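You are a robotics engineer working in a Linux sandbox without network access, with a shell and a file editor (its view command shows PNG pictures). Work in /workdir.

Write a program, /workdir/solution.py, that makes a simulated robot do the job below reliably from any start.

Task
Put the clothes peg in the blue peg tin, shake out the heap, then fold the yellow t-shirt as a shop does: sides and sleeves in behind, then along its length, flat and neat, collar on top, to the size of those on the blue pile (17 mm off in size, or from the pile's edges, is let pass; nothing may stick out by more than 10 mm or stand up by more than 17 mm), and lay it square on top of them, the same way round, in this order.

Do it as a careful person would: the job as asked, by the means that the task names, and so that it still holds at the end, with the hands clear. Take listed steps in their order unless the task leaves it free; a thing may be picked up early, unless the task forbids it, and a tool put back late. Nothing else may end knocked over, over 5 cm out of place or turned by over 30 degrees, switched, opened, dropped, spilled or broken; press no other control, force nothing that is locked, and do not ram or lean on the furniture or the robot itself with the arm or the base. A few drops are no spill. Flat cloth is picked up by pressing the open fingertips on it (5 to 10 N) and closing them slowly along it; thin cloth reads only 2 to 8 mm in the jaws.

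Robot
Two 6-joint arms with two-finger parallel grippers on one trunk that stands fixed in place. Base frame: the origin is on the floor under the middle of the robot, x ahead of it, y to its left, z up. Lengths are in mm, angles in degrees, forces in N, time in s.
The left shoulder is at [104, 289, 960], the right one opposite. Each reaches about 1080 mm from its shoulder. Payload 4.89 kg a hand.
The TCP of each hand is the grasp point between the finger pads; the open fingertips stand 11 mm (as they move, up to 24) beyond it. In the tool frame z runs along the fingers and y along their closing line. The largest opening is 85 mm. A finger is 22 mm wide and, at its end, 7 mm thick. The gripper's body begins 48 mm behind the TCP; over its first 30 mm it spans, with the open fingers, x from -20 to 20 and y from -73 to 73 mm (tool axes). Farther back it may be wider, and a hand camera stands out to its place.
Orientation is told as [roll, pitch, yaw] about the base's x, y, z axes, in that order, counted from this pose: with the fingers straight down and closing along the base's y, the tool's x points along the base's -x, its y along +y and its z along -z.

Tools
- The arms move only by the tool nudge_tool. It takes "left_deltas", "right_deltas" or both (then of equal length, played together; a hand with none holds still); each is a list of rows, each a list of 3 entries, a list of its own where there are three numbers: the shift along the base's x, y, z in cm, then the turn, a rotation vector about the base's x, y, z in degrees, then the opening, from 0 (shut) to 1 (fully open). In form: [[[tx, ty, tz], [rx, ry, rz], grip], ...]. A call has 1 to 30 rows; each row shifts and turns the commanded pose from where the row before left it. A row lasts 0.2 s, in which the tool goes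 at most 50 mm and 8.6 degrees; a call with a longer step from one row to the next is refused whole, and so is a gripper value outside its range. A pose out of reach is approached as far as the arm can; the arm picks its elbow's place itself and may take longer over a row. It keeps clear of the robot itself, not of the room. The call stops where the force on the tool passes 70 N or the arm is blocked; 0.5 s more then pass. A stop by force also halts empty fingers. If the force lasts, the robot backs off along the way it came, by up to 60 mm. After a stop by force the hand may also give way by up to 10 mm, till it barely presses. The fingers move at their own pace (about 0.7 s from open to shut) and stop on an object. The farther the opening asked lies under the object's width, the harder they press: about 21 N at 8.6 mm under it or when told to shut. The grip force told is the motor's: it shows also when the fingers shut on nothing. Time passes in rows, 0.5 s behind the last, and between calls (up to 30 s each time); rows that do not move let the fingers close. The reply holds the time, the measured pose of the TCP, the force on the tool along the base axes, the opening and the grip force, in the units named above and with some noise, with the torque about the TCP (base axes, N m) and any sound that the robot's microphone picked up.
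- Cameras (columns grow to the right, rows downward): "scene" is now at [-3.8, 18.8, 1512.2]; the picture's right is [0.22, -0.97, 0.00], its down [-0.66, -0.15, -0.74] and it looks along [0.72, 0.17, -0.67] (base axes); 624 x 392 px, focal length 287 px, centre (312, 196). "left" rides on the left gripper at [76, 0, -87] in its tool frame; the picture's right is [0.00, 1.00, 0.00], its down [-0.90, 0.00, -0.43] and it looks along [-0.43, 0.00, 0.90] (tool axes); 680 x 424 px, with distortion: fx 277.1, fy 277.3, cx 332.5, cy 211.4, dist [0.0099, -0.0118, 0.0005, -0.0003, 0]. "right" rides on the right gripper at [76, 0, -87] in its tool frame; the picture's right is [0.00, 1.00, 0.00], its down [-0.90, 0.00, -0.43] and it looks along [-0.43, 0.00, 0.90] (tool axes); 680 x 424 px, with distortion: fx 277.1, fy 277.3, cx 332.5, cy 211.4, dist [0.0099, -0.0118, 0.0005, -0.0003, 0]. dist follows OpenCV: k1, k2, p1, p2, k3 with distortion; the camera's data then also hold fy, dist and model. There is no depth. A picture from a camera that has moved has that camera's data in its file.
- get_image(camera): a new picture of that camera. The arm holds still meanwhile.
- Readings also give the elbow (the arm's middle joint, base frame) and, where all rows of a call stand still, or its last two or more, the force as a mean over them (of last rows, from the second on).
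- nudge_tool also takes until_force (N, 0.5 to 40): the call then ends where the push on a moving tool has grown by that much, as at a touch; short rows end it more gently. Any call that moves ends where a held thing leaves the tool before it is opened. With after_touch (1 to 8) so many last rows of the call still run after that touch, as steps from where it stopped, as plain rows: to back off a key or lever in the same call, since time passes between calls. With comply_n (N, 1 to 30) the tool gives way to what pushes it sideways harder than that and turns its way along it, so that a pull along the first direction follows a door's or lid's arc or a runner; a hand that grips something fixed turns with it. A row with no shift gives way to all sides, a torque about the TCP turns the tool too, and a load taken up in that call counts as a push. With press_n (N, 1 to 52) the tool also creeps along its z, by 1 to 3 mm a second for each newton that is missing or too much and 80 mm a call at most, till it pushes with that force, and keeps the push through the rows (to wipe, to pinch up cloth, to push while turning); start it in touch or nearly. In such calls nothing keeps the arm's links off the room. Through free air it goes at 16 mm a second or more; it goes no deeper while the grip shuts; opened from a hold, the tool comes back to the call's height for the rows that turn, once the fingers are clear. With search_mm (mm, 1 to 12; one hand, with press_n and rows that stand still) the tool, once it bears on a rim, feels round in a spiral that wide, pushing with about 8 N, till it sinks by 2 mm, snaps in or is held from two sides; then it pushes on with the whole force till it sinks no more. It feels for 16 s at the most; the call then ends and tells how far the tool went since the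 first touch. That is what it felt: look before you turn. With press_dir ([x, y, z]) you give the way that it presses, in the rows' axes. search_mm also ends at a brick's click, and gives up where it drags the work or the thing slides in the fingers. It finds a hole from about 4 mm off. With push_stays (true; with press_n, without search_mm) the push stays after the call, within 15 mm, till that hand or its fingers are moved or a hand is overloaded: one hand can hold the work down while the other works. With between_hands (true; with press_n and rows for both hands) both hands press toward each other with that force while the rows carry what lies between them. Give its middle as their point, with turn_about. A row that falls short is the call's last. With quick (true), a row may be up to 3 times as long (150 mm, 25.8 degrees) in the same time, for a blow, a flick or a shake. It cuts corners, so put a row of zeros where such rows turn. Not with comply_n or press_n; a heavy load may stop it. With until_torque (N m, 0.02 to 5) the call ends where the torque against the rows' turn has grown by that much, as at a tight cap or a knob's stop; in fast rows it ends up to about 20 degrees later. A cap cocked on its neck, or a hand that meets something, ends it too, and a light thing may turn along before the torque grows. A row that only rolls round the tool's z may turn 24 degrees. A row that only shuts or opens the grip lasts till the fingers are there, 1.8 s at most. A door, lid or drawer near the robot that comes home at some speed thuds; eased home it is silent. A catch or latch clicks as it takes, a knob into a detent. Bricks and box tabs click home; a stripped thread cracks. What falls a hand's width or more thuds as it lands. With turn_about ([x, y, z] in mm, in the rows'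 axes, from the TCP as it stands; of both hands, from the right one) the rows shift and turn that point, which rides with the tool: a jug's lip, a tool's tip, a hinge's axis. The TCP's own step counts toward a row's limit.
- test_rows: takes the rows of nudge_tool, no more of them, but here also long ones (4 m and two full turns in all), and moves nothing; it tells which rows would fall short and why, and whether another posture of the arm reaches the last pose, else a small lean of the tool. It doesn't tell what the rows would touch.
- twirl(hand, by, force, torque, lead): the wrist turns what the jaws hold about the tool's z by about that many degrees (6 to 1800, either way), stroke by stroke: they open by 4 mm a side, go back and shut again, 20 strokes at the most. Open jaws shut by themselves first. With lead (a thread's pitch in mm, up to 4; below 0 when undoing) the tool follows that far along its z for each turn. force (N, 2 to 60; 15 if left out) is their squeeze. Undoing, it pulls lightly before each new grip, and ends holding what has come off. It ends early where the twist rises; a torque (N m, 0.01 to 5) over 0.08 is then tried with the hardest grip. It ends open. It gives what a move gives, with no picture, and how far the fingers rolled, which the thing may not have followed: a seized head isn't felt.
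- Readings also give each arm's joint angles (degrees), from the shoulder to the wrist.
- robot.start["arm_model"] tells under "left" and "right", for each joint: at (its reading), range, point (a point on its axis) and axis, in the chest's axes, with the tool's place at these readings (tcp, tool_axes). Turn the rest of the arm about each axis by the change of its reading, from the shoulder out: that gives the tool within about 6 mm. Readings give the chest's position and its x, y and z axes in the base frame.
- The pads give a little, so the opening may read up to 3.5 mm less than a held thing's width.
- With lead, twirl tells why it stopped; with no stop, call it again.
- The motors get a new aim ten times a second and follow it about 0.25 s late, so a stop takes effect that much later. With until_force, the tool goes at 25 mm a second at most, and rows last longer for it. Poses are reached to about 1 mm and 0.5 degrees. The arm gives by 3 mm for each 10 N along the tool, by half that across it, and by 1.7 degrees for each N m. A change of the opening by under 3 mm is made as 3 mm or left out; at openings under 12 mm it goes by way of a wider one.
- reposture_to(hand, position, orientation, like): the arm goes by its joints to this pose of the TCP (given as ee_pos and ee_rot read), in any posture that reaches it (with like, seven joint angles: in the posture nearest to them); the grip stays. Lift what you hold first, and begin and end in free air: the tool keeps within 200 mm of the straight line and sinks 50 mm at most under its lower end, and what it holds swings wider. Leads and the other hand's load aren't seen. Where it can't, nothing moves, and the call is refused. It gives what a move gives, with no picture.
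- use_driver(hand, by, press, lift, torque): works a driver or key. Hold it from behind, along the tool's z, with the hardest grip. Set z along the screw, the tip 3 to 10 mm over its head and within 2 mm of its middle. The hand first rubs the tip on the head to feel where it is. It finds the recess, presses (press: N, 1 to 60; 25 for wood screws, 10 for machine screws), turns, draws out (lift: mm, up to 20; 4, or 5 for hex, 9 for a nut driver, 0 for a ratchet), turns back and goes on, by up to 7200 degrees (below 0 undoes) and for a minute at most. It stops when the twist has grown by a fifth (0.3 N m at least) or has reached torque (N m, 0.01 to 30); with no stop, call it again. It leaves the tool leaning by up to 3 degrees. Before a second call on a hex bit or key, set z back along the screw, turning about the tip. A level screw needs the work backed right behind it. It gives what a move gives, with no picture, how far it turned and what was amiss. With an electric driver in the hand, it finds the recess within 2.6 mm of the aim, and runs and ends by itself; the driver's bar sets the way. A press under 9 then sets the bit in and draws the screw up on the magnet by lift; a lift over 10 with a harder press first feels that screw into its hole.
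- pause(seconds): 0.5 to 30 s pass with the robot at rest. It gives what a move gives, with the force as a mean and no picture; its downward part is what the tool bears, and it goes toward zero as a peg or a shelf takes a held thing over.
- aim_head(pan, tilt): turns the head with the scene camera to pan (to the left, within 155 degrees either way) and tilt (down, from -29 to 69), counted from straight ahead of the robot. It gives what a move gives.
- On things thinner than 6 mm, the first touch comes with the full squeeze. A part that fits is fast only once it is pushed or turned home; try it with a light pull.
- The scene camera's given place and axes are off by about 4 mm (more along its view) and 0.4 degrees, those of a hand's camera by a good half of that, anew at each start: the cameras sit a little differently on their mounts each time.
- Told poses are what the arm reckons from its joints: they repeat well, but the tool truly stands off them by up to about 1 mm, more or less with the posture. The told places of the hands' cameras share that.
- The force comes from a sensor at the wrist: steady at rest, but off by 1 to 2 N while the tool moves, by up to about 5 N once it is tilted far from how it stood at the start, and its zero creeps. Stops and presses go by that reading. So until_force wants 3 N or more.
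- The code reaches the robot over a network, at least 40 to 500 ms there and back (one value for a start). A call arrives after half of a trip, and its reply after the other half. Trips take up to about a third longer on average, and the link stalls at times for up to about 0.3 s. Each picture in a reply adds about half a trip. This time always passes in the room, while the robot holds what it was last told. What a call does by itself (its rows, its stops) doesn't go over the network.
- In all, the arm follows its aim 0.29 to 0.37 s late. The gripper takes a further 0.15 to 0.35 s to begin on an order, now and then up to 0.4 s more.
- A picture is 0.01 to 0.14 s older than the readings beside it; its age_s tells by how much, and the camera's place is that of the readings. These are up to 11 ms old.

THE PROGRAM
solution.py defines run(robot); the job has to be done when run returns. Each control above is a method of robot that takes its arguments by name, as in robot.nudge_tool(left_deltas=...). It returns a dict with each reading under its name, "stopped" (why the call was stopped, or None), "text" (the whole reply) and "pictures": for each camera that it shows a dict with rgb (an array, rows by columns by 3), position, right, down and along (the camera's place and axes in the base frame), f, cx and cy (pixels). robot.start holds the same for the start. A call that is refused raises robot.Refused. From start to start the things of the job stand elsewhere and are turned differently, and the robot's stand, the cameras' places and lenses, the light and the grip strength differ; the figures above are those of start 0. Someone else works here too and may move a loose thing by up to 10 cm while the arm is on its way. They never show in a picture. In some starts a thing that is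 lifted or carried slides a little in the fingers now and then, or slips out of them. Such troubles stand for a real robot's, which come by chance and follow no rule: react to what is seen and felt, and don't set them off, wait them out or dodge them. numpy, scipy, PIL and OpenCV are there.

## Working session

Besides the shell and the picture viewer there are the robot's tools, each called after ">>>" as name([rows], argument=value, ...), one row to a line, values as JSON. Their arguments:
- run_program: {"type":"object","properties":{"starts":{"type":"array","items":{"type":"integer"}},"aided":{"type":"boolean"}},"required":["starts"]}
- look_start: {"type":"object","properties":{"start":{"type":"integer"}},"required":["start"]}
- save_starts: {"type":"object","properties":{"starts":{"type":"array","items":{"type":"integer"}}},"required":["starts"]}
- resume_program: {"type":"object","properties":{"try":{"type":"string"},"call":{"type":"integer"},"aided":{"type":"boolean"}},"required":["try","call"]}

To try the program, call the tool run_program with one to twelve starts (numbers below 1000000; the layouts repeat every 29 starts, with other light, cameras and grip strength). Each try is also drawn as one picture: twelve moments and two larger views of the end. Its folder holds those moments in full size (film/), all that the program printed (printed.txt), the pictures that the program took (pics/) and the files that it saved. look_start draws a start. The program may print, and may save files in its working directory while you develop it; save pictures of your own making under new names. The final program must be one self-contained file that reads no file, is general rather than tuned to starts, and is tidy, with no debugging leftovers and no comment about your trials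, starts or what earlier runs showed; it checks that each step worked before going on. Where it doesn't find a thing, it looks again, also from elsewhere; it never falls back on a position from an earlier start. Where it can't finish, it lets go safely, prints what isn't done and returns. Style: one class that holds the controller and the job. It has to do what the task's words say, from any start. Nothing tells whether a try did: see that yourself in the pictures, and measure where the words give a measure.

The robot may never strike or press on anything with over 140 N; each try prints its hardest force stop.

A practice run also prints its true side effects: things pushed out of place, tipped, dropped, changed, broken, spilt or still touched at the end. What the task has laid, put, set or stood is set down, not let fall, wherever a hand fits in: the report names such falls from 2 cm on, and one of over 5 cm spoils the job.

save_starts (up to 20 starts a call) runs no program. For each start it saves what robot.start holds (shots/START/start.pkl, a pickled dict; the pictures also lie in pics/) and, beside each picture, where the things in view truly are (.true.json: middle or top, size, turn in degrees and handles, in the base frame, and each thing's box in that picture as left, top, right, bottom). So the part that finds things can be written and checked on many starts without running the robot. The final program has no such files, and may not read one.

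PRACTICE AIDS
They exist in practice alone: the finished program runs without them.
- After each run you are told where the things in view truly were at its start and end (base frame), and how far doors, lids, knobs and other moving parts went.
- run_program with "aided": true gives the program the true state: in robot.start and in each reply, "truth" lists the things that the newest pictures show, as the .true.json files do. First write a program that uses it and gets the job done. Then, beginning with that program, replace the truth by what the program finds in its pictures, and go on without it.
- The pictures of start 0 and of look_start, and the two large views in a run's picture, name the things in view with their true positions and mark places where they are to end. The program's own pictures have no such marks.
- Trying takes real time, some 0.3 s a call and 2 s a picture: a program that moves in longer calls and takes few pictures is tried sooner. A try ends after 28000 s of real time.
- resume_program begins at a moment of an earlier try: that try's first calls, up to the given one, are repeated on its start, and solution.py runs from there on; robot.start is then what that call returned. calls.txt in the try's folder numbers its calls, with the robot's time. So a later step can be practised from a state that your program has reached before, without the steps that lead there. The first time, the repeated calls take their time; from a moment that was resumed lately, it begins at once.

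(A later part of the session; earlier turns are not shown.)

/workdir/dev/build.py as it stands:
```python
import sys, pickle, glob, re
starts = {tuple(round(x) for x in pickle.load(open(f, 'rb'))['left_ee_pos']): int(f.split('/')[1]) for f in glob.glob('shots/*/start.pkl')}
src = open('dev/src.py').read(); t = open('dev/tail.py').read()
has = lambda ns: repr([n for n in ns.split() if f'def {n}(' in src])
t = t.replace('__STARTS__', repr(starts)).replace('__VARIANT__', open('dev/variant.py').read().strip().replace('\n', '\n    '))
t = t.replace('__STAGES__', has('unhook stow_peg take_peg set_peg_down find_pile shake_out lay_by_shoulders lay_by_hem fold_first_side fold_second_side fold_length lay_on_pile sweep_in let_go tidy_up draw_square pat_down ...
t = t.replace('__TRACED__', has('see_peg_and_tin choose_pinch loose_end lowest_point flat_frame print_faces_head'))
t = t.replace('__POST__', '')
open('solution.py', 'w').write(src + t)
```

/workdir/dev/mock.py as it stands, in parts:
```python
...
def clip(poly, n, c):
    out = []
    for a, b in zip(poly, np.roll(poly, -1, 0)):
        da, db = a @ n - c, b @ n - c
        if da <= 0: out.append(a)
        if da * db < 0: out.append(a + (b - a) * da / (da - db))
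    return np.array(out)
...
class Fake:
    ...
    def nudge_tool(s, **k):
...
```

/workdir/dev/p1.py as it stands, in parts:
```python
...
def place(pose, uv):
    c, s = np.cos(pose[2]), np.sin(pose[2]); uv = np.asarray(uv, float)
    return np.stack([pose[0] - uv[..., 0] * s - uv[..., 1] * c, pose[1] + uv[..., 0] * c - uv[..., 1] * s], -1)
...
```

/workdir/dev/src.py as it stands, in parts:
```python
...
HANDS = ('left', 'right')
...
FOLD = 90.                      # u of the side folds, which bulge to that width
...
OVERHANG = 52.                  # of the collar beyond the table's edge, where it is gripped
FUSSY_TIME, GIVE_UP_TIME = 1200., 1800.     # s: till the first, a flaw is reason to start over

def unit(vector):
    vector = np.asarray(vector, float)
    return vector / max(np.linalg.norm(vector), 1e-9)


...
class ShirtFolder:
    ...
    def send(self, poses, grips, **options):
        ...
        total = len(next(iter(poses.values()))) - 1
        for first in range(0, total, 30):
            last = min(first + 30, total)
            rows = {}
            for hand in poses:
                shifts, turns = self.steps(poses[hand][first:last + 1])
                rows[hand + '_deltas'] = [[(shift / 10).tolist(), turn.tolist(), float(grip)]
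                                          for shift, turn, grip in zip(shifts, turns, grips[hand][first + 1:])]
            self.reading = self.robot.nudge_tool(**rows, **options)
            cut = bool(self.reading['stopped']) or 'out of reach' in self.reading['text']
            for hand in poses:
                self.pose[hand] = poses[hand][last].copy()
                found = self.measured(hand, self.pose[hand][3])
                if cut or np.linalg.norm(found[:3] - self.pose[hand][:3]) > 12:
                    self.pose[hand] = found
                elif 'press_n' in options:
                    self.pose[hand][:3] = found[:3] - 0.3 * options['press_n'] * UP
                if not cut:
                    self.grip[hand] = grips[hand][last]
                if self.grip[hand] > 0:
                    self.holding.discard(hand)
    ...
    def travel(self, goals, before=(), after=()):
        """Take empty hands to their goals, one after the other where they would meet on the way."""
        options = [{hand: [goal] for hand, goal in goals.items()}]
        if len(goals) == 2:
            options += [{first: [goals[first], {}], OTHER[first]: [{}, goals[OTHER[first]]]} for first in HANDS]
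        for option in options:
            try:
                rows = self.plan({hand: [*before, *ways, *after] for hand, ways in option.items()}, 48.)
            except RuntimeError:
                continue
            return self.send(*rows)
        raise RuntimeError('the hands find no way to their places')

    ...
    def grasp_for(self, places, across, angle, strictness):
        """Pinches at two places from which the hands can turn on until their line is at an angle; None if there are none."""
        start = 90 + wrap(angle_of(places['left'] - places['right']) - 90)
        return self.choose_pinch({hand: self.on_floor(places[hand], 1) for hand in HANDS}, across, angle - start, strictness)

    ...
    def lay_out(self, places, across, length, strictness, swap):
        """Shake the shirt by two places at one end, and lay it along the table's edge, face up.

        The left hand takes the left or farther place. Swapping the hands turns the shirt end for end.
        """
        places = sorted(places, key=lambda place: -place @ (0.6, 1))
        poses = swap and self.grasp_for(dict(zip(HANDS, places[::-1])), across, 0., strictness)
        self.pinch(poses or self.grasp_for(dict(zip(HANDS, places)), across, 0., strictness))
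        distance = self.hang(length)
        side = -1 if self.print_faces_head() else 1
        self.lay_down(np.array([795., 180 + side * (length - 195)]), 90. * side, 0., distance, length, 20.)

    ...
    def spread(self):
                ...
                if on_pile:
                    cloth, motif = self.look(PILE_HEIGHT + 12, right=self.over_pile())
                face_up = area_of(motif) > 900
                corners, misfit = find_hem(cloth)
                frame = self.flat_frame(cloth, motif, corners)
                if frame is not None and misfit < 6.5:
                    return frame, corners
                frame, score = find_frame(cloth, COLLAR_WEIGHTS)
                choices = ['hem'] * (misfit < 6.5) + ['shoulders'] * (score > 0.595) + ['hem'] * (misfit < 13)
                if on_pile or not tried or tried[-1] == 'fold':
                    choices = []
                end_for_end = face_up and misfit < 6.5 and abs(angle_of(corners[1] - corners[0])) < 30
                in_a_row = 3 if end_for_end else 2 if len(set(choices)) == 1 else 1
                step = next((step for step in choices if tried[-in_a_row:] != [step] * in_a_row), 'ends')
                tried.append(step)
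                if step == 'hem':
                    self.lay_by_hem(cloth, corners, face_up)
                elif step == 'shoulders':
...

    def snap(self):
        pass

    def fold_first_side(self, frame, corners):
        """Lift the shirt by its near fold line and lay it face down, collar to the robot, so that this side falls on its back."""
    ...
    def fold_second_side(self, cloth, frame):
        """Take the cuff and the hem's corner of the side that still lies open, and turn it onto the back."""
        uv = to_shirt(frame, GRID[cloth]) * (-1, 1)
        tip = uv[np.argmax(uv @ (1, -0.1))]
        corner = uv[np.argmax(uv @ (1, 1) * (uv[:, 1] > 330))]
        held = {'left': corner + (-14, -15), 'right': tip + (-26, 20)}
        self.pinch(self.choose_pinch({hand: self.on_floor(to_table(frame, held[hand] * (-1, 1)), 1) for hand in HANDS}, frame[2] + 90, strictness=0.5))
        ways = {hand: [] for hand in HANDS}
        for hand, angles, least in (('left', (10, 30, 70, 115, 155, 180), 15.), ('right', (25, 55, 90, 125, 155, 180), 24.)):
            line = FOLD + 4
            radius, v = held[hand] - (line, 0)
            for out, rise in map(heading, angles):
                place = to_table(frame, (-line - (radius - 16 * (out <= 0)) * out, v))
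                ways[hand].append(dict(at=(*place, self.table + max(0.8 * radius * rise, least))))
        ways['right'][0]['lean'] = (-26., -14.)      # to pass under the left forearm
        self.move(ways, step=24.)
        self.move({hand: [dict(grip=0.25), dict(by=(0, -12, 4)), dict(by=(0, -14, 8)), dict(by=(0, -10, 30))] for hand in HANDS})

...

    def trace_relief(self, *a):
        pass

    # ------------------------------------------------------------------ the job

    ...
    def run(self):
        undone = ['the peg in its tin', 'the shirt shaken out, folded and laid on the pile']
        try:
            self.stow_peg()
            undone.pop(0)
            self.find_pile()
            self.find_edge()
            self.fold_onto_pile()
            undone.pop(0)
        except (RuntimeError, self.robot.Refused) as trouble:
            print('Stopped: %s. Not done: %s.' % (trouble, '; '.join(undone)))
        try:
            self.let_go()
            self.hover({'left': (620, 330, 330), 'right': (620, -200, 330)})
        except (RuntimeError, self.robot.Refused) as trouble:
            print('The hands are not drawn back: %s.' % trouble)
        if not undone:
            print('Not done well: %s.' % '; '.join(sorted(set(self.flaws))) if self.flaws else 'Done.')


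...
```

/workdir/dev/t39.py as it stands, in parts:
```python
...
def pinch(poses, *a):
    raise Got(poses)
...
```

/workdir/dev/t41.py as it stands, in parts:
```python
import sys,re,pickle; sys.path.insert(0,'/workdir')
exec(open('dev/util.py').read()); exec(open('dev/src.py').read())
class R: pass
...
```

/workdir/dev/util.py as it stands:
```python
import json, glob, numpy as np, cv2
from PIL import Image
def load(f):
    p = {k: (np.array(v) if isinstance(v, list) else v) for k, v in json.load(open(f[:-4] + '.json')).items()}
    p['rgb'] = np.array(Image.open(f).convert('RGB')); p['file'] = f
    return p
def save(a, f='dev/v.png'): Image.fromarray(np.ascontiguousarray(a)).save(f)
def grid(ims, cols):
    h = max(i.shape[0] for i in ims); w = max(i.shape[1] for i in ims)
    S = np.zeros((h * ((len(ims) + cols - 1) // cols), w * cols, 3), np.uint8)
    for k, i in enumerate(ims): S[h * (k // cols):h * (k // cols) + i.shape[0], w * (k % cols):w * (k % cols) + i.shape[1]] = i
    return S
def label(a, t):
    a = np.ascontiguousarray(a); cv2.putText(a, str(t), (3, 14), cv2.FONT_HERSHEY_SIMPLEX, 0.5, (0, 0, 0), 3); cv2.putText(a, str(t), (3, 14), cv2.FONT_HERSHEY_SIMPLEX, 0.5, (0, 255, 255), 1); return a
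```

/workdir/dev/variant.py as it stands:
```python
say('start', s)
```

```bash
cd /workdir && python - <<'EOF'
s = open('dev/src.py').read()
def rep(a, b, n=1):
    global s
    assert s.count(a) == n, (a, s.count(a))
    s = s.replace(a, b)
rep('''        The left hand takes the left or farther place. Swapping the hands turns the shirt end for end.
        """
        places = sorted(places, key=lambda place: -place @ (0.6, 1))
        poses = swap and self.grasp_for(dict(zip(HANDS, places[::-1])), across, 0., strictness)
        self.pinch(poses or self.grasp_for(dict(zip(HANDS, places)), across, 0., strictness))
''', '''        The left hand takes the left or farther place; a place out of reach is taken a little farther in.
        Swapping the hands turns the shirt end for end.
        """
        left, right = sorted(places, key=lambda place: -place @ (0.6, 1))
        inward = 25 * unit(right - left)
        holds = [(right, left)] * bool(swap) + [(left, right), (left + inward, right), (left, right - inward)]
        grasps = (self.grasp_for(dict(zip(HANDS, hold)), across, 0., strictness) for hold in holds)
        self.pinch(next(filter(None, grasps), None))
''')
rep('''                choices = ['hem'] * (misfit < 6.5) + ['shoulders'] * (score > 0.595) + ['hem'] * (misfit < 13)
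''', '''                maybe_hem = score < 0.7 and misfit < (13 if tried[-2:] == ['ends', 'ends'] else 9)
                choices = ['hem'] * (misfit < 6.5) + ['shoulders'] * (score > 0.595) + ['hem'] * maybe_hem
''')
rep('''            line = FOLD + 4
''', '''            line = np.clip(held[hand][0] / 2 + 24, FOLD - 4, FOLD + 4)      # a short flap is folded farther in, so that it stays down
''')
rep('''            self.reading = self.robot.nudge_tool(**rows, **options)
''', '''            try:
                self.reading = self.robot.nudge_tool(**rows, **options)
            except self.robot.Refused as refusal:
                raise RuntimeError('a move was refused: %s' % refusal) from refusal
''')
rep("except (RuntimeError, self.robot.Refused) as trouble:", "except RuntimeError as trouble:", 2)
rep('''            except RuntimeError:
                if not rounds_left or self.reading['time_s'] > GIVE_UP_TIME:
                    raise
''', '''            except RuntimeError as trouble:
                if not rounds_left or self.reading['time_s'] > GIVE_UP_TIME:
                    raise
                print('Starting over: %s.' % trouble)
''')
rep("FUSSY_TIME, GIVE_UP_TIME = 1200., 1800. ", "FUSSY_TIME, GIVE_UP_TIME = 1000., 1400. ")
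open('dev/src.py', 'w').write(s)
EOF
cp dev/src.py dev/src_v10.py; python dev/t39.py dev/src.py | cut -c1-200
cat > dev/final.py <<'EOF'
import re
s = open('/workdir/dev/src.py').read()
s = s.replace("    def snap(self):\n        pass\n\n", "").replace("    def trace_relief(self, *a):\n        pass\n\n", "")
s = re.sub(r" *self\.(snap|trace_relief)\(.*\)\n", "", s)
assert 'snap' not in s and 'trace' not in s
open('/workdir/solution.py', 'w').write(s)
EOF
python dev/final.py && python -m pyflakes solution.py; python dev/mock.py 2>&1 | tail -12
```

```text
035_start52/look_112.npz hem mis 3.0 sc 0.42 [[596, 133], [846, 24]] {'left': [846, 24, 741, -23, 0, 0], 'right': [627, 127, 742, 22, -7, -3]}
035_start52/look_116.npz hem mis 3.4 sc 0.43 [[596, 134], [845, 25]] {'left': [845, 25, 741, -23, 0, 0], 'right': [628, 122, 743, -8, -12, 2]}
038_start68/look_048.npz shoulders mis 9.3 sc 0.84 [[747, 352], [907, 160]] {'left': [751, 355, 741, 130, 0, 0], 'right': [902, 188, 746, 40, -28, -23]}
038_start72/look_053.npz shoulders mis 9.8 sc 0.60 [[742, -10], [591, 190]] None
038_start72/look_069.npz shoulders mis 11.3 sc 0.60 [[707, 400], [933, 292]] None
038_start72/look_073.npz hem mis 11.0 sc 0.59 [[887, 361], [704, 404]] None
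038_start72/look_077.npz hem mis 11.3 sc 0.59 [[886, 362], [704, 404]] None
038_start76/look_059.npz shoulders mis 7.6 sc 0.73 [[830, 67], [609, -51]] {'left': [833, 60, 741, 28, 0, 0], 'right': [628, -33, 741, 28, 0, 0]}
038_start76/look_178.npz hem mis 9.7 sc 0.44 [[783, 247], [585, 334]] {'left': [783, 247, 741, -21, 0, 0], 'right': [616, 328, 744, 24, -18, -8]}
038_start76/look_182.npz hem mis 9.8 sc 0.44 [[784, 247], [586, 334]] {'left': [784, 247, 741, -21, 0, 0], 'right': [617, 327, 744, 24, -18, -8]}
038_start82/look_105.npz hem mis 7.4 sc 0.47 [[669, 377], [576, 134]] None
038_start82/look_109.npz hem mis 7.1 sc 0.45 [[669, 377], [576, 135]] None
Traceback (most recent call last):
  File "/workdir/dev/mock.py", line 131, in <module>
    for a in [(0, (826, -380, -22), 1, 0), (1, (737, -239, 2), -1, 1), (2, (860, -340, 22), -1, 2), (3, (824, -218, -15), 1, 1)]: trial(*a)
                                                                                                                                  ~~~~~^^^^
  File "/workdir/dev/mock.py", line 86, in trial
    class M(Dev):
            ^^^
NameError: name 'Dev' is not defined
python3.13: No module named pyflakes
```

```bash
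cd /workdir && sed -n 80,132p dev/mock.py | cut -c1-200; python dev/build.py && python dev/mock.py 2>&1 | tail -12
```

```text
    fake_relief.n += 1
    rs = np.random.RandomState(fake_relief.n); H = ndimage.gaussian_filter(rs.randn(*grid.shape[:2]), 14)
    return 800 + H / H.max() * (14 if fake_relief.n % 3 else 6), np.ones(H.shape, bool)
fake_relief.n = 0; S.relief = fake_relief
def trial(start, pile, mirror, kind):
    f = Fake(start, np.array(pile, float))
    class M(Dev):
        limit = 900
        def send(s, poses, grips, **k):
            n = len(next(iter(poses.values())))
            SEGS.append((s.stage, {h: np.round(poses[h] if h in poses else np.tile(s.pose[h], (n, 1)), 1).tolist() for h in HANDS}, {h: max(grips.get(h, [s.grip[h]])) for h in HANDS}))
            return super().send(poses, grips, **k)
        def shake_out(s, *a):
            super().shake_out(*a)
            if start < 2:
                s.hover(dict(left=(695, 310, 370), right=(660, 30, 370))); s.unhook(HANDS[start]); s.let_go()
            if kind == 2: f.polys = fold([OUTLINE], (0, -1), -125); f.frame = np.array([500., 180, 180]); f.front = False; return
            n = unit([-309 * mirror, -405]) * -1; f.polys = fold([OUTLINE], n, n @ (251 * mirror, 113))
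            f.frame = np.array([870., max(115, pile[1] + 395) + 125 * mirror, 37.3 * mirror])
        def lay_by_shoulders(s, *a):
            f.hangprint = mirror > 0
            super().lay_by_shoulders(*a); m, ang, _ = s.held_line(); c = 90 * np.sign(m[1] - 180)
            f.frame = np.array([*(m[:2] + 55 * heading(c)), c]); f.polys = [OUTLINE]; f.front = True
            if kind == 1: f.polys = fold([OUTLINE], (0, -1), -60); f.front = False
        def lay_by_hem(s, *a):
            f.hangprint = mirror < 0
            super().lay_by_hem(*a); m, ang, _ = s.held_line(); c = -90 * np.sign(m[1] - 180)
            f.front = True
            f.frame = np.array([*(m[:2] + 400 * heading(c)), c]); f.polys = [OUTLINE]
        def fold_first_side(s, *a):
            super().fold_first_side(*a); f.front = False; f.frame = np.array([524. + 7 * start, 33, 180]); f.polys = fold([OUTLINE], (1, 0), 94.5)
        def fold_second_side(s, *a):
            super().fold_second_side(*a); f.polys = fold(f.polys, (-1, 0), 94.5)
        def fold_length(s, *a):
            super().fold_length(*a); f.polys = fold(f.polys, (0, 1), 229); f.frame = np.array([965., 42, 0]); f.front = True; f.z = 754
        def lay_on_pile(s, *a):
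            super().lay_on_pile(*a); f.z = 794; f.frame = np.array([*to_table(f.pile, (12 * mirror, -112)), f.pile[2] + 3 * kind])
        def pinch(s, *a):
            super().pinch(*a)
            if s.stage == 'draw_square': f.frame = np.array([*to_table(s.pile, (0, -112)), f.pile[2]])
        def hang(s, *a):
            s.swapped = s.pose['left'][0] < s.pose['right'][0] - 200
            if s.swapped: f.hangprint = not f.hangprint
            return super().hang(*a)
    say('######', start, pile, mirror, kind)
    d = M(Spy(f)); d.stage = ''; t = time.process_time()
    try: d.run()
    except Exception as e: say(traceback.format_exc()); print('FAILED', d.stage, repr(e))
    print(start, 'sim', round(f.t), 'calls', d.robot.n, 'cpu', round(time.process_time() - t, 1))
if __name__ == '__main__':
    open('log.txt', 'w')
    for a in [(0, (826, -380, -22), 1, 0), (1, (737, -239, 2), -1, 1), (2, (860, -340, 22), -1, 2), (3, (824, -218, -15), 1, 1)]: trial(*a)
    pickle.dump(SEGS, open('/tmp/m/segs.pkl', 'wb'))
/workdir/dev/mock.py:62: RuntimeWarning: invalid value encountered in cast
  cv2.fillPoly(im, [np.round(np.c_[project(p, P)] * 16).astype(np.int32)], c, shift=4)
Done.
0 sim 335 calls 163 cpu 4.5
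Done.
1 sim 388 calls 189 cpu 5.2
Done.
2 sim 338 calls 164 cpu 4.7
Done.
3 sim 326 calls 163 cpu 4.4
```

```bash
cd /workdir && python dev/final.py && python -c "import solution" && grep -n "open(\|truth\|pickle\|snap\|trace" solution.py; wc -l solution.py; cp solution.py dev/final_B.py
```

```text
1234 solution.py
```

>>> run_program(starts=[100,101,102,103,104,105,106,107,108,109,110,111])

```text
start 100: the program ran to its end; ended at 297 s after 123 calls; force stops 0; side effects: none; picture: runs/039_start100/film.png
truly, at the start (base frame, mm): clothes peg middle [931.0, 380.0, 745.0], turned -122.0 degrees; peg tin top [920.0, 540.0, 744.0], turned -90.0 degrees; yellow t-shirt middle [813.0, 54.0, 772.0], its own corners (two of the hem, then the upper outer ends) [[734.0, 50.0, 741.0], [806.0, 59.0, 741.0], [862.0, -44.0, 741.0], [758.0, 131.0, 741.0]], the middle of its top edge [897.0, 32.0, 745.0], 20% lying open
truly, at the end (base frame, mm): clothes peg middle [919.0, 542.0, 749.0], turned -91.0 degrees; peg tin top [920.0, 540.0, 744.0], turned -90.0 degrees; yellow t-shirt middle [767.0, -360.0, 793.0], its own corners (two of the hem, then the upper outer ends) [[852.0, -345.0, 792.0], [839.0, -409.0, 788.0], [824.0, -335.0, 799.0], [774.0, -371.0, 786.0]], the middle of its top edge [884.0, -374.0, 783.0], 29% lying open; folded blue t-shirt middle [783.0, -368.0, 771.0], turned -99.0 degrees; folded blue t-shirt middle [792.0, -371.0, 750.0], turned -102.0 degrees
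truly, parts that move: pizza box lid turns from 90 (shut) to 0 (open) degrees: 0 at the start, 0 to 0 on the way, 0 at the end; pizza box right lid wing turns from 90 (shut) to 0 (open) degrees: 0 at the start, 0 to 0 on the way, 0 at the end
Done.

start 101: the program ran to its end; ended at 387 s after 173 calls; force stops 0; side effects: none; picture: runs/039_start101/film.png
truly, at the start (base frame, mm): clothes peg middle [842.0, 461.0, 745.0], turned -93.0 degrees; peg tin top [920.0, 540.0, 744.0], turned -90.0 degrees; yellow t-shirt middle [813.0, 54.0, 772.0], its own corners (two of the hem, then the upper outer ends) [[734.0, 50.0, 741.0], [806.0, 59.0, 741.0], [862.0, -44.0, 741.0], [758.0, 131.0, 741.0]], the middle of its top edge [897.0, 32.0, 745.0], 20% lying open
truly, at the end (base frame, mm): clothes peg middle [920.0, 539.0, 749.0], turned -90.0 degrees; peg tin top [920.0, 540.0, 744.0], turned -90.0 degrees; yellow t-shirt middle [813.0, -374.0, 793.0], its own corners (two of the hem, then the upper outer ends) [[886.0, -347.0, 791.0], [882.0, -387.0, 789.0], [864.0, -322.0, 797.0], [842.0, -410.0, 789.0]], the middle of its top edge [934.0, -360.0, 783.0], 28% lying open; folded blue t-shirt middle [825.0, -381.0, 771.0], turned -90.0 degrees; folded blue t-shirt middle [835.0, -379.0, 750.0], turned -93.0 degrees
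truly, parts that move: pizza box lid flap turns from 90 (shut) to 0 (open) degrees: 0 at the start, 0 to 0 on the way, 0 at the end; pizza box lid turns from 90 (shut) to 0 (open) degrees: 0 at the start, 0 to 0 on the way, 0 at the end; pizza box right lid wing turns from 90 (shut) to 0 (open) degrees: 0 at the start, 0 to 0 on the way, 0 at the end; pizza box left lid wing turns from 90 (shut) to 0 (open) degrees: 0 at the start, 0 to 0 on the way, 0 at the end
Done.

start 102: the program ran to its end; ended at 940 s after 400 calls; force stops 0; side effects: none; picture: runs/039_start102/film.png
truly, at the start (base frame, mm): clothes peg middle [824.0, 456.0, 745.0], turned -116.0 degrees; peg tin top [920.0, 540.0, 744.0], turned -90.0 degrees; yellow t-shirt middle [810.0, 32.0, 775.0], its own corners (two of the hem, then the upper outer ends) [[803.0, -12.0, 741.0], [783.0, 38.0, 742.0], [800.0, 148.0, 741.0], [868.0, -8.0, 741.0]], the middle of its top edge [811.0, 62.0, 796.0], 18% lying open; folded blue t-shirt middle [831.0, -306.0, 771.0], turned -121.0 degrees
truly, at the end (base frame, mm): clothes peg middle [918.0, 539.0, 749.0], turned -90.0 degrees; peg tin top [920.0, 540.0, 744.0], turned -90.0 degrees; yellow t-shirt middle [820.0, -295.0, 794.0], its own corners (two of the hem, then the upper outer ends) [[915.0, -311.0, 799.0], [865.0, -388.0, 788.0], [874.0, -271.0, 802.0], [817.0, -235.0, 791.0]], the middle of its top edge [929.0, -329.0, 786.0], 27% lying open; folded blue t-shirt middle [831.0, -306.0, 771.0], turned -120.0 degrees; folded blue t-shirt middle [839.0, -303.0, 750.0], turned -123.0 degrees
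truly, parts that move: pizza box lid flap turns from 90 (shut) to 0 (open) degrees: 0 at the start, 0 to 0 on the way, 0 at the end; pizza box lid turns from 90 (shut) to 0 (open) degrees: 0 at the start, 0 to 0 on the way, 0 at the end; pizza box right lid wing turns from 90 (shut) to 0 (open) degrees: 0 at the start, 0 to 0 on the way, 0 at the end; pizza box left lid wing turns from 90 (shut) to 0 (open) degrees: 0 at the start, 0 to 0 on the way, 0 at the end
Starting over: the folded shirt is not neat.
Done.

start 103: the program ran to its end; ended at 285 s after 108 calls; force stops 0; side effects: none; picture: runs/039_start103/film.png
truly, at the start (base frame, mm): clothes peg middle [845.0, 412.0, 745.0], turned -65.0 degrees; peg tin top [920.0, 540.0, 744.0], turned -90.0 degrees; yellow t-shirt middle [813.0, 55.0, 772.0], its own corners (two of the hem, then the upper outer ends) [[734.0, 50.0, 741.0], [806.0, 59.0, 741.0], [862.0, -44.0, 741.0], [758.0, 131.0, 741.0]], the middle of its top edge [897.0, 32.0, 745.0], 20% lying open
truly, at the end (base frame, mm): clothes peg middle [919.0, 539.0, 749.0], turned -90.0 degrees; peg tin top [920.0, 540.0, 744.0], turned -90.0 degrees; yellow t-shirt middle [799.0, -261.0, 793.0], its own corners (two of the hem, then the upper outer ends) [[893.0, -242.0, 792.0], [868.0, -301.0, 785.0], [853.0, -228.0, 796.0], [824.0, -283.0, 792.0]], the middle of its top edge [909.0, -264.0, 783.0], 27% lying open; folded blue t-shirt middle [803.0, -256.0, 771.0], turned -100.0 degrees; folded blue t-shirt middle [813.0, -258.0, 750.0], turned -103.0 degrees
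truly, parts that move: pizza box lid flap turns from 90 (shut) to 0 (open) degrees: 0 at the start, 0 to 0 on the way, 0 at the end; pizza box lid turns from 90 (shut) to 0 (open) degrees: 0 at the start, 0 to 0 on the way, 0 at the end; pizza box right lid wing turns from 90 (shut) to 0 (open) degrees: 0 at the start, 0 to 0 on the way, 0 at the end; pizza box left lid wing turns from 90 (shut) to 0 (open) degrees: 0 at the start, 0 to 0 on the way, 0 at the end
Done.

start 104: the program ran to its end; ended at 366 s after 142 calls; force stops 0; side effects: none; picture: runs/039_start104/film.png
truly, at the start (base frame, mm): clothes peg middle [933.0, 376.0, 745.0], turned -52.0 degrees; peg tin top [920.0, 540.0, 744.0], turned -90.0 degrees; yellow t-shirt middle [810.0, 32.0, 775.0], its own corners (two of the hem, then the upper outer ends) [[803.0, -12.0, 741.0], [783.0, 38.0, 742.0], [800.0, 148.0, 741.0], [868.0, -8.0, 741.0]], the middle of its top edge [811.0, 62.0, 796.0], 18% lying open; folded blue t-shirt middle [816.0, -248.0, 771.0], turned -73.0 degrees; folded blue t-shirt middle [826.0, -237.0, 750.0], turned -76.0 degrees
truly, at the end (base frame, mm): clothes peg middle [918.0, 539.0, 749.0], turned -90.0 degrees; peg tin top [920.0, 540.0, 744.0], turned -90.0 degrees; yellow t-shirt middle [805.0, -247.0, 794.0], its own corners (two of the hem, then the upper outer ends) [[861.0, -181.0, 795.0], [896.0, -243.0, 798.0], [825.0, -193.0, 802.0], [811.0, -220.0, 791.0]], the middle of its top edge [911.0, -207.0, 783.0], 27% lying open; folded blue t-shirt middle [816.0, -248.0, 771.0], turned -73.0 degrees; folded blue t-shirt middle [826.0, -237.0, 750.0], turned -76.0 degrees
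truly, parts that move: pizza box lid flap turns from 90 (shut) to 0 (open) degrees: 0 at the start, 0 to 0 on the way, 0 at the end; pizza box lid turns from 90 (shut) to 0 (open) degrees: 0 at the start, 0 to 0 on the way, 0 at the end; pizza box right lid wing turns from 90 (shut) to 0 (open) degrees: 0 at the start, 0 to 0 on the way, 0 at the end; pizza box left lid wing turns from 90 (shut) to 0 (open) degrees: 0 at the start, 0 to 0 on the way, 0 at the end
Done.

start 105: the program ran to its end; ended at 506 s after 211 calls; force stops 0; side effects: none; picture: runs/039_start105/film.png
truly, at the start (base frame, mm): clothes peg middle [842.0, 436.0, 745.0], turned -119.0 degrees; peg tin top [920.0, 540.0, 744.0], turned -90.0 degrees; yellow t-shirt middle [810.0, 32.0, 775.0], its own corners (two of the hem, then the upper outer ends) [[803.0, -12.0, 741.0], [783.0, 38.0, 742.0], [800.0, 148.0, 741.0], [868.0, -8.0, 741.0]], the middle of its top edge [811.0, 62.0, 796.0], 18% lying open
truly, at the end (base frame, mm): clothes peg middle [919.0, 539.0, 749.0], turned -90.0 degrees; peg tin top [920.0, 540.0, 744.0], turned -90.0 degrees; yellow t-shirt middle [840.0, -248.0, 793.0], its own corners (two of the hem, then the upper outer ends) [[922.0, -209.0, 791.0], [903.0, -294.0, 787.0], [878.0, -204.0, 796.0], [865.0, -268.0, 786.0]], the middle of its top edge [956.0, -253.0, 783.0], 28% lying open; folded blue t-shirt middle [848.0, -249.0, 771.0], turned -95.0 degrees; folded blue t-shirt middle [858.0, -251.0, 750.0], turned -98.0 degrees
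truly, parts that move: pizza box lid flap turns from 90 (shut) to 0 (open) degrees: 0 at the start, 0 to 0 on the way, 0 at the end; pizza box lid turns from 90 (shut) to 0 (open) degrees: 0 at the start, 0 to 0 on the way, 0 at the end; pizza box right lid wing turns from 90 (shut) to 0 (open) degrees: 0 at the start, 0 to 0 on the way, 0 at the end; pizza box left lid wing turns from 90 (shut) to 0 (open) degrees: 0 at the start, 0 to 0 on the way, 0 at the end
Done.

start 106: the program ran to its end; ended at 1101 s after 441 calls; force stops 0; side effects: none; picture: runs/039_start106/film.png
truly, at the start (base frame, mm): clothes peg middle [865.0, 465.0, 745.0], turned -96.0 degrees; peg tin top [920.0, 540.0, 744.0], turned -90.0 degrees; yellow t-shirt middle [807.0, 36.0, 772.0], its own corners (two of the hem, then the upper outer ends) [[886.0, 40.0, 741.0], [814.0, 31.0, 741.0], [758.0, 134.0, 741.0], [862.0, -41.0, 741.0]], the middle of its top edge [723.0, 58.0, 745.0], 21% lying open; folded blue t-shirt middle [788.0, -260.0, 771.0], turned -64.0 degrees
truly, at the end (base frame, mm): clothes peg middle [918.0, 539.0, 749.0], turned -90.0 degrees; peg tin top [924.0, 545.0, 744.0], turned -96.0 degrees; yellow t-shirt middle [771.0, -264.0, 793.0], its own corners (two of the hem, then the upper outer ends) [[856.0, -200.0, 793.0], [866.0, -255.0, 787.0], [800.0, -210.0, 802.0], [717.0, -279.0, 788.0]], the middle of its top edge [859.0, -186.0, 789.0], 28% lying open; folded blue t-shirt middle [788.0, -259.0, 771.0], turned -64.0 degrees; folded blue t-shirt middle [795.0, -254.0, 750.0], turned -66.0 degrees
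truly, parts that move: pizza box lid flap turns from 90 (shut) to 0 (open) degrees: 0 at the start, 0 to 0 on the way, 0 at the end; pizza box lid turns from 90 (shut) to 0 (open) degrees: 0 at the start, 0 to 0 on the way, 0 at the end; pizza box right lid wing turns from 90 (shut) to 0 (open) degrees: 0 at the start, 0 to 0 on the way, 0 at the end
Starting over: the folded shirt is not neat.
Starting over: the folded shirt is off in size.
Done.

start 107: the program ran to its end; ended at 445 s after 168 calls; force stops 0; side effects: none; picture: runs/039_start107/film.png
truly, at the start (base frame, mm): clothes peg middle [799.0, 441.0, 745.0], turned -108.0 degrees; peg tin top [920.0, 540.0, 744.0], turned -90.0 degrees; yellow t-shirt middle [813.0, 54.0, 772.0], its own corners (two of the hem, then the upper outer ends) [[734.0, 50.0, 741.0], [806.0, 59.0, 741.0], [862.0, -44.0, 741.0], [758.0, 131.0, 741.0]], the middle of its top edge [897.0, 32.0, 745.0], 20% lying open; folded blue t-shirt middle [786.0, -234.0, 771.0], turned -94.0 degrees; folded blue t-shirt middle [796.0, -234.0, 750.0], turned -97.0 degrees; blue peg tin middle [920.0, 540.0, 755.0], turned -90.0 degrees; red fry carton middle [860.0, 740.0, 752.0], turned -90.0 degrees
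truly, at the end (base frame, mm): clothes peg middle [920.0, 543.0, 749.0], turned -90.0 degrees; peg tin top [920.0, 540.0, 744.0], turned -90.0 degrees; yellow t-shirt middle [773.0, -236.0, 794.0], its own corners (two of the hem, then the upper outer ends) [[884.0, -186.0, 791.0], [847.0, -244.0, 791.0], [832.0, -207.0, 804.0], [748.0, -201.0, 790.0]], the middle of its top edge [883.0, -236.0, 783.0], 27% lying open; folded blue t-shirt middle [786.0, -234.0, 771.0], turned -94.0 degrees; folded blue t-shirt middle [796.0, -234.0, 750.0], turned -97.0 degrees
truly, parts that move: pizza box lid flap turns from 90 (shut) to 0 (open) degrees: 0 at the start, 0 to 0 on the way, 0 at the end; pizza box lid turns from 90 (shut) to 0 (open) degrees: 0 at the start, 0 to 0 on the way, 0 at the end; pizza box right lid wing turns from 90 (shut) to 0 (open) degrees: 0 at the start, 0 to 0 on the way, 0 at the end
Done.

start 108: the program ran to its end; ended at 390 s after 182 calls; force stops 0; side effects: none; picture: runs/039_start108/film.png
truly, at the start (base frame, mm): clothes peg middle [823.0, 451.0, 745.0], turned -100.0 degrees; peg tin top [920.0, 540.0, 744.0], turned -90.0 degrees; yellow t-shirt middle [810.0, 32.0, 775.0], its own corners (two of the hem, then the upper outer ends) [[803.0, -12.0, 741.0], [783.0, 38.0, 742.0], [800.0, 148.0, 741.0], [868.0, -8.0, 741.0]], the middle of its top edge [811.0, 62.0, 796.0], 18% lying open
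truly, at the end (base frame, mm): clothes peg middle [918.0, 538.0, 749.0], turned -90.0 degrees; peg tin top [920.0, 540.0, 744.0], turned -90.0 degrees; yellow t-shirt middle [849.0, -363.0, 794.0], its own corners (two of the hem, then the upper outer ends) [[883.0, -274.0, 794.0], [933.0, -361.0, 791.0], [865.0, -308.0, 803.0], [850.0, -318.0, 787.0]], the middle of its top edge [947.0, -306.0, 783.0], 28% lying open; folded blue t-shirt middle [860.0, -361.0, 771.0], turned -65.0 degrees; folded blue t-shirt middle [868.0, -356.0, 750.0], turned -67.0 degrees
truly, parts that move: pizza box lid flap turns from 90 (shut) to 0 (open) degrees: 0 at the start, 0 to 0 on the way, 0 at the end; pizza box lid turns from 90 (shut) to 0 (open) degrees: 0 at the start, 0 to 0 on the way, 0 at the end; pizza box right lid wing turns from 90 (shut) to 0 (open) degrees: 0 at the start, 0 to 0 on the way, 0 at the end; pizza box left lid wing turns from 90 (shut) to 0 (open) degrees: 0 at the start, 0 to 0 on the way, 0 at the end
Done.

start 109: the program ran to its end; ended at 378 s after 150 calls; force stops 0; side effects: none; picture: runs/039_start109/film.png
truly, at the start (base frame, mm): clothes peg middle [952.0, 383.0, 745.0], turned -60.0 degrees; peg tin top [920.0, 540.0, 744.0], turned -90.0 degrees; yellow t-shirt middle [807.0, 36.0, 772.0], its own corners (two of the hem, then the upper outer ends) [[886.0, 40.0, 741.0], [814.0, 31.0, 741.0], [758.0, 134.0, 741.0], [862.0, -41.0, 741.0]], the middle of its top edge [723.0, 58.0, 745.0], 21% lying open
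truly, at the end (base frame, mm): clothes peg middle [921.0, 541.0, 749.0], turned -90.0 degrees; peg tin top [920.0, 540.0, 744.0], turned -90.0 degrees; yellow t-shirt middle [749.0, -392.0, 793.0], its own corners (two of the hem, then the upper outer ends) [[825.0, -323.0, 794.0], [823.0, -369.0, 791.0], [788.0, -337.0, 798.0], [769.0, -382.0, 787.0]], the middle of its top edge [862.0, -371.0, 783.0], 27% lying open; folded blue t-shirt middle [759.0, -389.0, 771.0], turned -80.0 degrees; folded blue t-shirt middle [770.0, -377.0, 750.0], turned -83.0 degrees
truly, parts that move: pizza box lid flap turns from 90 (shut) to 0 (open) degrees: 0 at the start, 0 to 0 on the way, 0 at the end; pizza box lid turns from 90 (shut) to 0 (open) degrees: 0 at the start, 0 to 0 on the way, 0 at the end; pizza box right lid wing turns from 90 (shut) to 0 (open) degrees: 0 at the start, 0 to 0 on the way, 0 at the end; pizza box left lid wing turns from 90 (shut) to 0 (open) degrees: 0 at the start, 0 to 0 on the way, 0 at the end
Done.

start 110: the program ran to its end; ended at 380 s after 172 calls; force stops 0; side effects: none; picture: runs/039_start110/film.png
truly, at the start (base frame, mm): clothes peg middle [912.0, 443.0, 745.0], turned -115.0 degrees; peg tin top [920.0, 540.0, 744.0], turned -90.0 degrees; yellow t-shirt middle [810.0, 32.0, 775.0], its own corners (two of the hem, then the upper outer ends) [[803.0, -12.0, 741.0], [783.0, 38.0, 742.0], [800.0, 148.0, 741.0], [868.0, -8.0, 741.0]], the middle of its top edge [811.0, 62.0, 796.0], 18% lying open
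truly, at the end (base frame, mm): clothes peg middle [919.0, 541.0, 749.0], turned -90.0 degrees; peg tin top [920.0, 540.0, 744.0], turned -90.0 degrees; yellow t-shirt middle [788.0, -253.0, 794.0], its own corners (two of the hem, then the upper outer ends) [[874.0, -228.0, 791.0], [856.0, -301.0, 787.0], [844.0, -222.0, 796.0], [822.0, -238.0, 793.0]], the middle of its top edge [903.0, -277.0, 783.0], 28% lying open; folded blue t-shirt middle [797.0, -256.0, 771.0], turned -107.0 degrees; folded blue t-shirt middle [807.0, -255.0, 750.0], turned -109.0 degrees
truly, parts that move: pizza box lid flap turns from 90 (shut) to 0 (open) degrees: 0 at the start, 0 to 0 on the way, 0 at the end; pizza box lid turns from 90 (shut) to 0 (open) degrees: 0 at the start, 0 to 0 on the way, 0 at the end; pizza box right lid wing turns from 90 (shut) to 0 (open) degrees: 0 at the start, 0 to 0 on the way, 0 at the end
Done.

start 111: the program ran to its end; ended at 463 s after 216 calls; force stops 0; side effects: none; picture: runs/039_start111/film.png
truly, at the start (base frame, mm): clothes peg middle [841.0, 417.0, 745.0], turned -86.0 degrees; peg tin top [920.0, 540.0, 744.0], turned -90.0 degrees; yellow t-shirt middle [810.0, 32.0, 775.0], its own corners (two of the hem, then the upper outer ends) [[803.0, -12.0, 741.0], [783.0, 38.0, 742.0], [800.0, 148.0, 741.0], [868.0, -8.0, 741.0]], the middle of its top edge [811.0, 62.0, 796.0], 18% lying open; folded blue t-shirt middle [774.0, -252.0, 771.0], turned -76.0 degrees; folded blue t-shirt middle [784.0, -239.0, 750.0], turned -78.0 degrees
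truly, at the end (base frame, mm): clothes peg middle [918.0, 538.0, 749.0], turned -90.0 degrees; peg tin top [920.0, 540.0, 744.0], turned -90.0 degrees; yellow t-shirt middle [755.0, -251.0, 793.0], its own corners (two of the hem, then the upper outer ends) [[828.0, -193.0, 791.0], [853.0, -276.0, 788.0], [786.0, -209.0, 798.0], [728.0, -255.0, 786.0]], the middle of its top edge [868.0, -212.0, 783.0], 29% lying open; folded blue t-shirt middle [774.0, -252.0, 771.0], turned -76.0 degrees; folded blue t-shirt middle [784.0, -239.0, 750.0], turned -78.0 degrees
truly, parts that move: pizza box lid flap turns from 90 (shut) to 0 (open) degrees: 0 at the start, 0 to 0 on the way, 0 at the end; pizza box lid turns from 90 (shut) to 0 (open) degrees: 0 at the start, 0 to 0 on the way, 0 at the end; pizza box right lid wing turns from 90 (shut) to 0 (open) degrees: 0 at the start, 0 to 0 on the way, 0 at the end; pizza box left lid wing turns from 90 (shut) to 0 (open) degrees: 0 at the start, 0 to 0 on the way, 0 at the end
Done.
```

```bash
cd /workdir; cp solution.py dev/final_B_ran.py; ls runs/039_start100 runs/039_start100/film; ls runs/039_start100/pics | tail -12; cat dev/t35.py | head -30; cat dev/t37.py; cat dev/t32.py | head -40
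```

```text
runs/039_start100:
calls.txt
film
film.png
pics
printed.txt
solution.py

runs/039_start100/film:
00_0s.png
01_17s.png
02_41s.png
03_54s.png
04_70s.png
05_95s.png
06_119s.png
07_137s.png
08_163s.png
09_199s.png
10_251s.png
11_297s.png
136_right.json
136_right.png
139_right.json
139_right.png
141_right.json
141_right.png
148_right.json
148_right.png
150_right.json
150_right.png
152_right.json
152_right.png
import sys,re; sys.path.insert(0,'/workdir')
exec(open('dev/util.py').read()); exec(open('dev/src.py').read())
import json
from PIL import Image
def loadpic(f):
    j = json.load(open(f[:-4] + '.json')); j = {k: np.array(v) if isinstance(v, list) else v for k, v in j.items()}
    j['rgb'] = np.array(Image.open(f).convert('RGB')); return j
if __name__ == '__main__':
  rows=[]
  for s, peg in ((41, (834, 451)), (52, (912, 443)), (33, (878, 439)), (37, (900, 415))):
    for f in sorted(glob.glob(f'runs/035_start{s}/pics/*_left.png'))[1:3]:
        p = loadpic(f); im, seen = lay_on_map(p, cv2.GaussianBlur(p['rgb'], (0, 0), 0.6), 748.)
        on_table = seen & (np.abs(GRID[..., 1]) < 600) & (GRID[..., 0] > 620)
        near = np.linalg.norm(GRID - peg, axis=-1) < 4
        print(s, f[-12:], 'table', np.median(im[on_table], 0), 'peg', np.median(im[near], 0))
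        rows.append(label(cv2.resize(im[100:280, 470:640][::-1, ::-1].astype(np.uint8), None, fx=2.2, fy=2.2, interpolation=cv2.INTER_CUBIC), str(s)))
  save(grid(rows,4))
import sys,re; sys.path.insert(0,'/workdir')
exec(open('dev/util.py').read()); exec(open('dev/src.py').read())
for d in sorted(glob.glob(f'runs/{sys.argv[1]}_start*')):
    log = open(d + '/log.txt').read()
    truths = [(int(m[1]), eval(m[2])) for m in re.finditer(r"TRUTH (\d+) \{.*?\} (\{.*\})", log)]
    m = re.search(r'\npile (\[.*?\])', log)
    for f in sorted(glob.glob(d + '/look_*.npz')):
        z=np.load(f); st = str(z['stage']); n = int(f[-7:-4]); cloth = z['cloth']
        if not re.search('tidy|draw|pat|lay_on', st) or not m: continue
        if GRID[cloth].mean(0)[1] > -120: continue
        pile = np.array(eval(m[1])); angle = pile[2]
        frame = np.array([*(GRID[cloth].mean(0) + 115 * heading(angle)), angle]); stations = np.arange(55., 196., 14.)
        for _ in range(2):
            frame = centred(frame, stations, np.mean([side_edge(cloth, frame, side, stations) for side in (1, -1)], 0))
        bottom = end_edge(cloth, frame, 1, range(-70, 71, 20))
        st2 = np.arange(55., np.median(bottom) - 18, 8.)
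        l, r = side_edge(cloth, frame, 1, st2), -side_edge(cloth, frame, -1, st2); w = np.median(l + r)
        t = [x for k, x in truths if k <= n][-1]
        hem = to_shirt(pile, np.array(t['own_corners'])[:2, :2]).round().astype(int).tolist()
        print(d[5:], n, st[:4], 'w %.0f' % w, 'l %.0f %.0f r %.0f %.0f' % (l.min() - w / 2, l.max() - w / 2, r.min() - w / 2, r.max() - w / 2), 'bottom %.0f' % np.ptp(bottom), 'hem', hem, 'top', t['top_z'] - 782, t['lies_open'])
import sys,re; sys.path.insert(0,'/workdir')
exec(open('dev/util.py').read()); exec(open('dev/src.py').read())
rows=[]
for a in sys.argv[2:]:
    s, n = a.split('/')
    z=np.load(f'runs/{sys.argv[1]}_start{s}/look_{int(n):03d}.npz'); cloth, motif = z['cloth'], z['motif']
    im=z['im'].astype(np.float32); im=np.clip(im*min(2.2,200/np.median(im[cloth][:,0])),0,255).astype(np.uint8); im[~cloth]//=2
    im = cv2.resize(im, None, fx=1.4, fy=1.4, interpolation=cv2.INTER_CUBIC)
    corners, misfit = find_hem(cloth)
    middle = GRID[largest(motif)].mean(0); angle = angle_of(middle - corners.mean(0))
    guess = np.array([*to_table(np.array([*middle, angle]), -PRINT), angle])
    frame, score = refine_frame(signed_distance(cloth), guess, SHOULDER_WEIGHTS)
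    px = lambda p: np.round((np.asarray(p) - ORIGIN) / 2 * 1.4)[..., ::-1].astype(np.int32)
    cv2.polylines(im, [px(to_table(frame, OUTLINE))], True, (255, 0, 0), 1)
    cv2.polylines(im, [px(to_table(guess, OUTLINE))], True, (0, 255, 255), 1)
    cv2.circle(im, tuple(px(to_table(frame, (-103, 50))).tolist()), 3, (0, 0, 255), -1)
    rows.append(label(np.ascontiguousarray(im[35:385, 385:765][::-1, ::-1]), f'{a} {score:.2f}'))
save(grid(rows,4))
```

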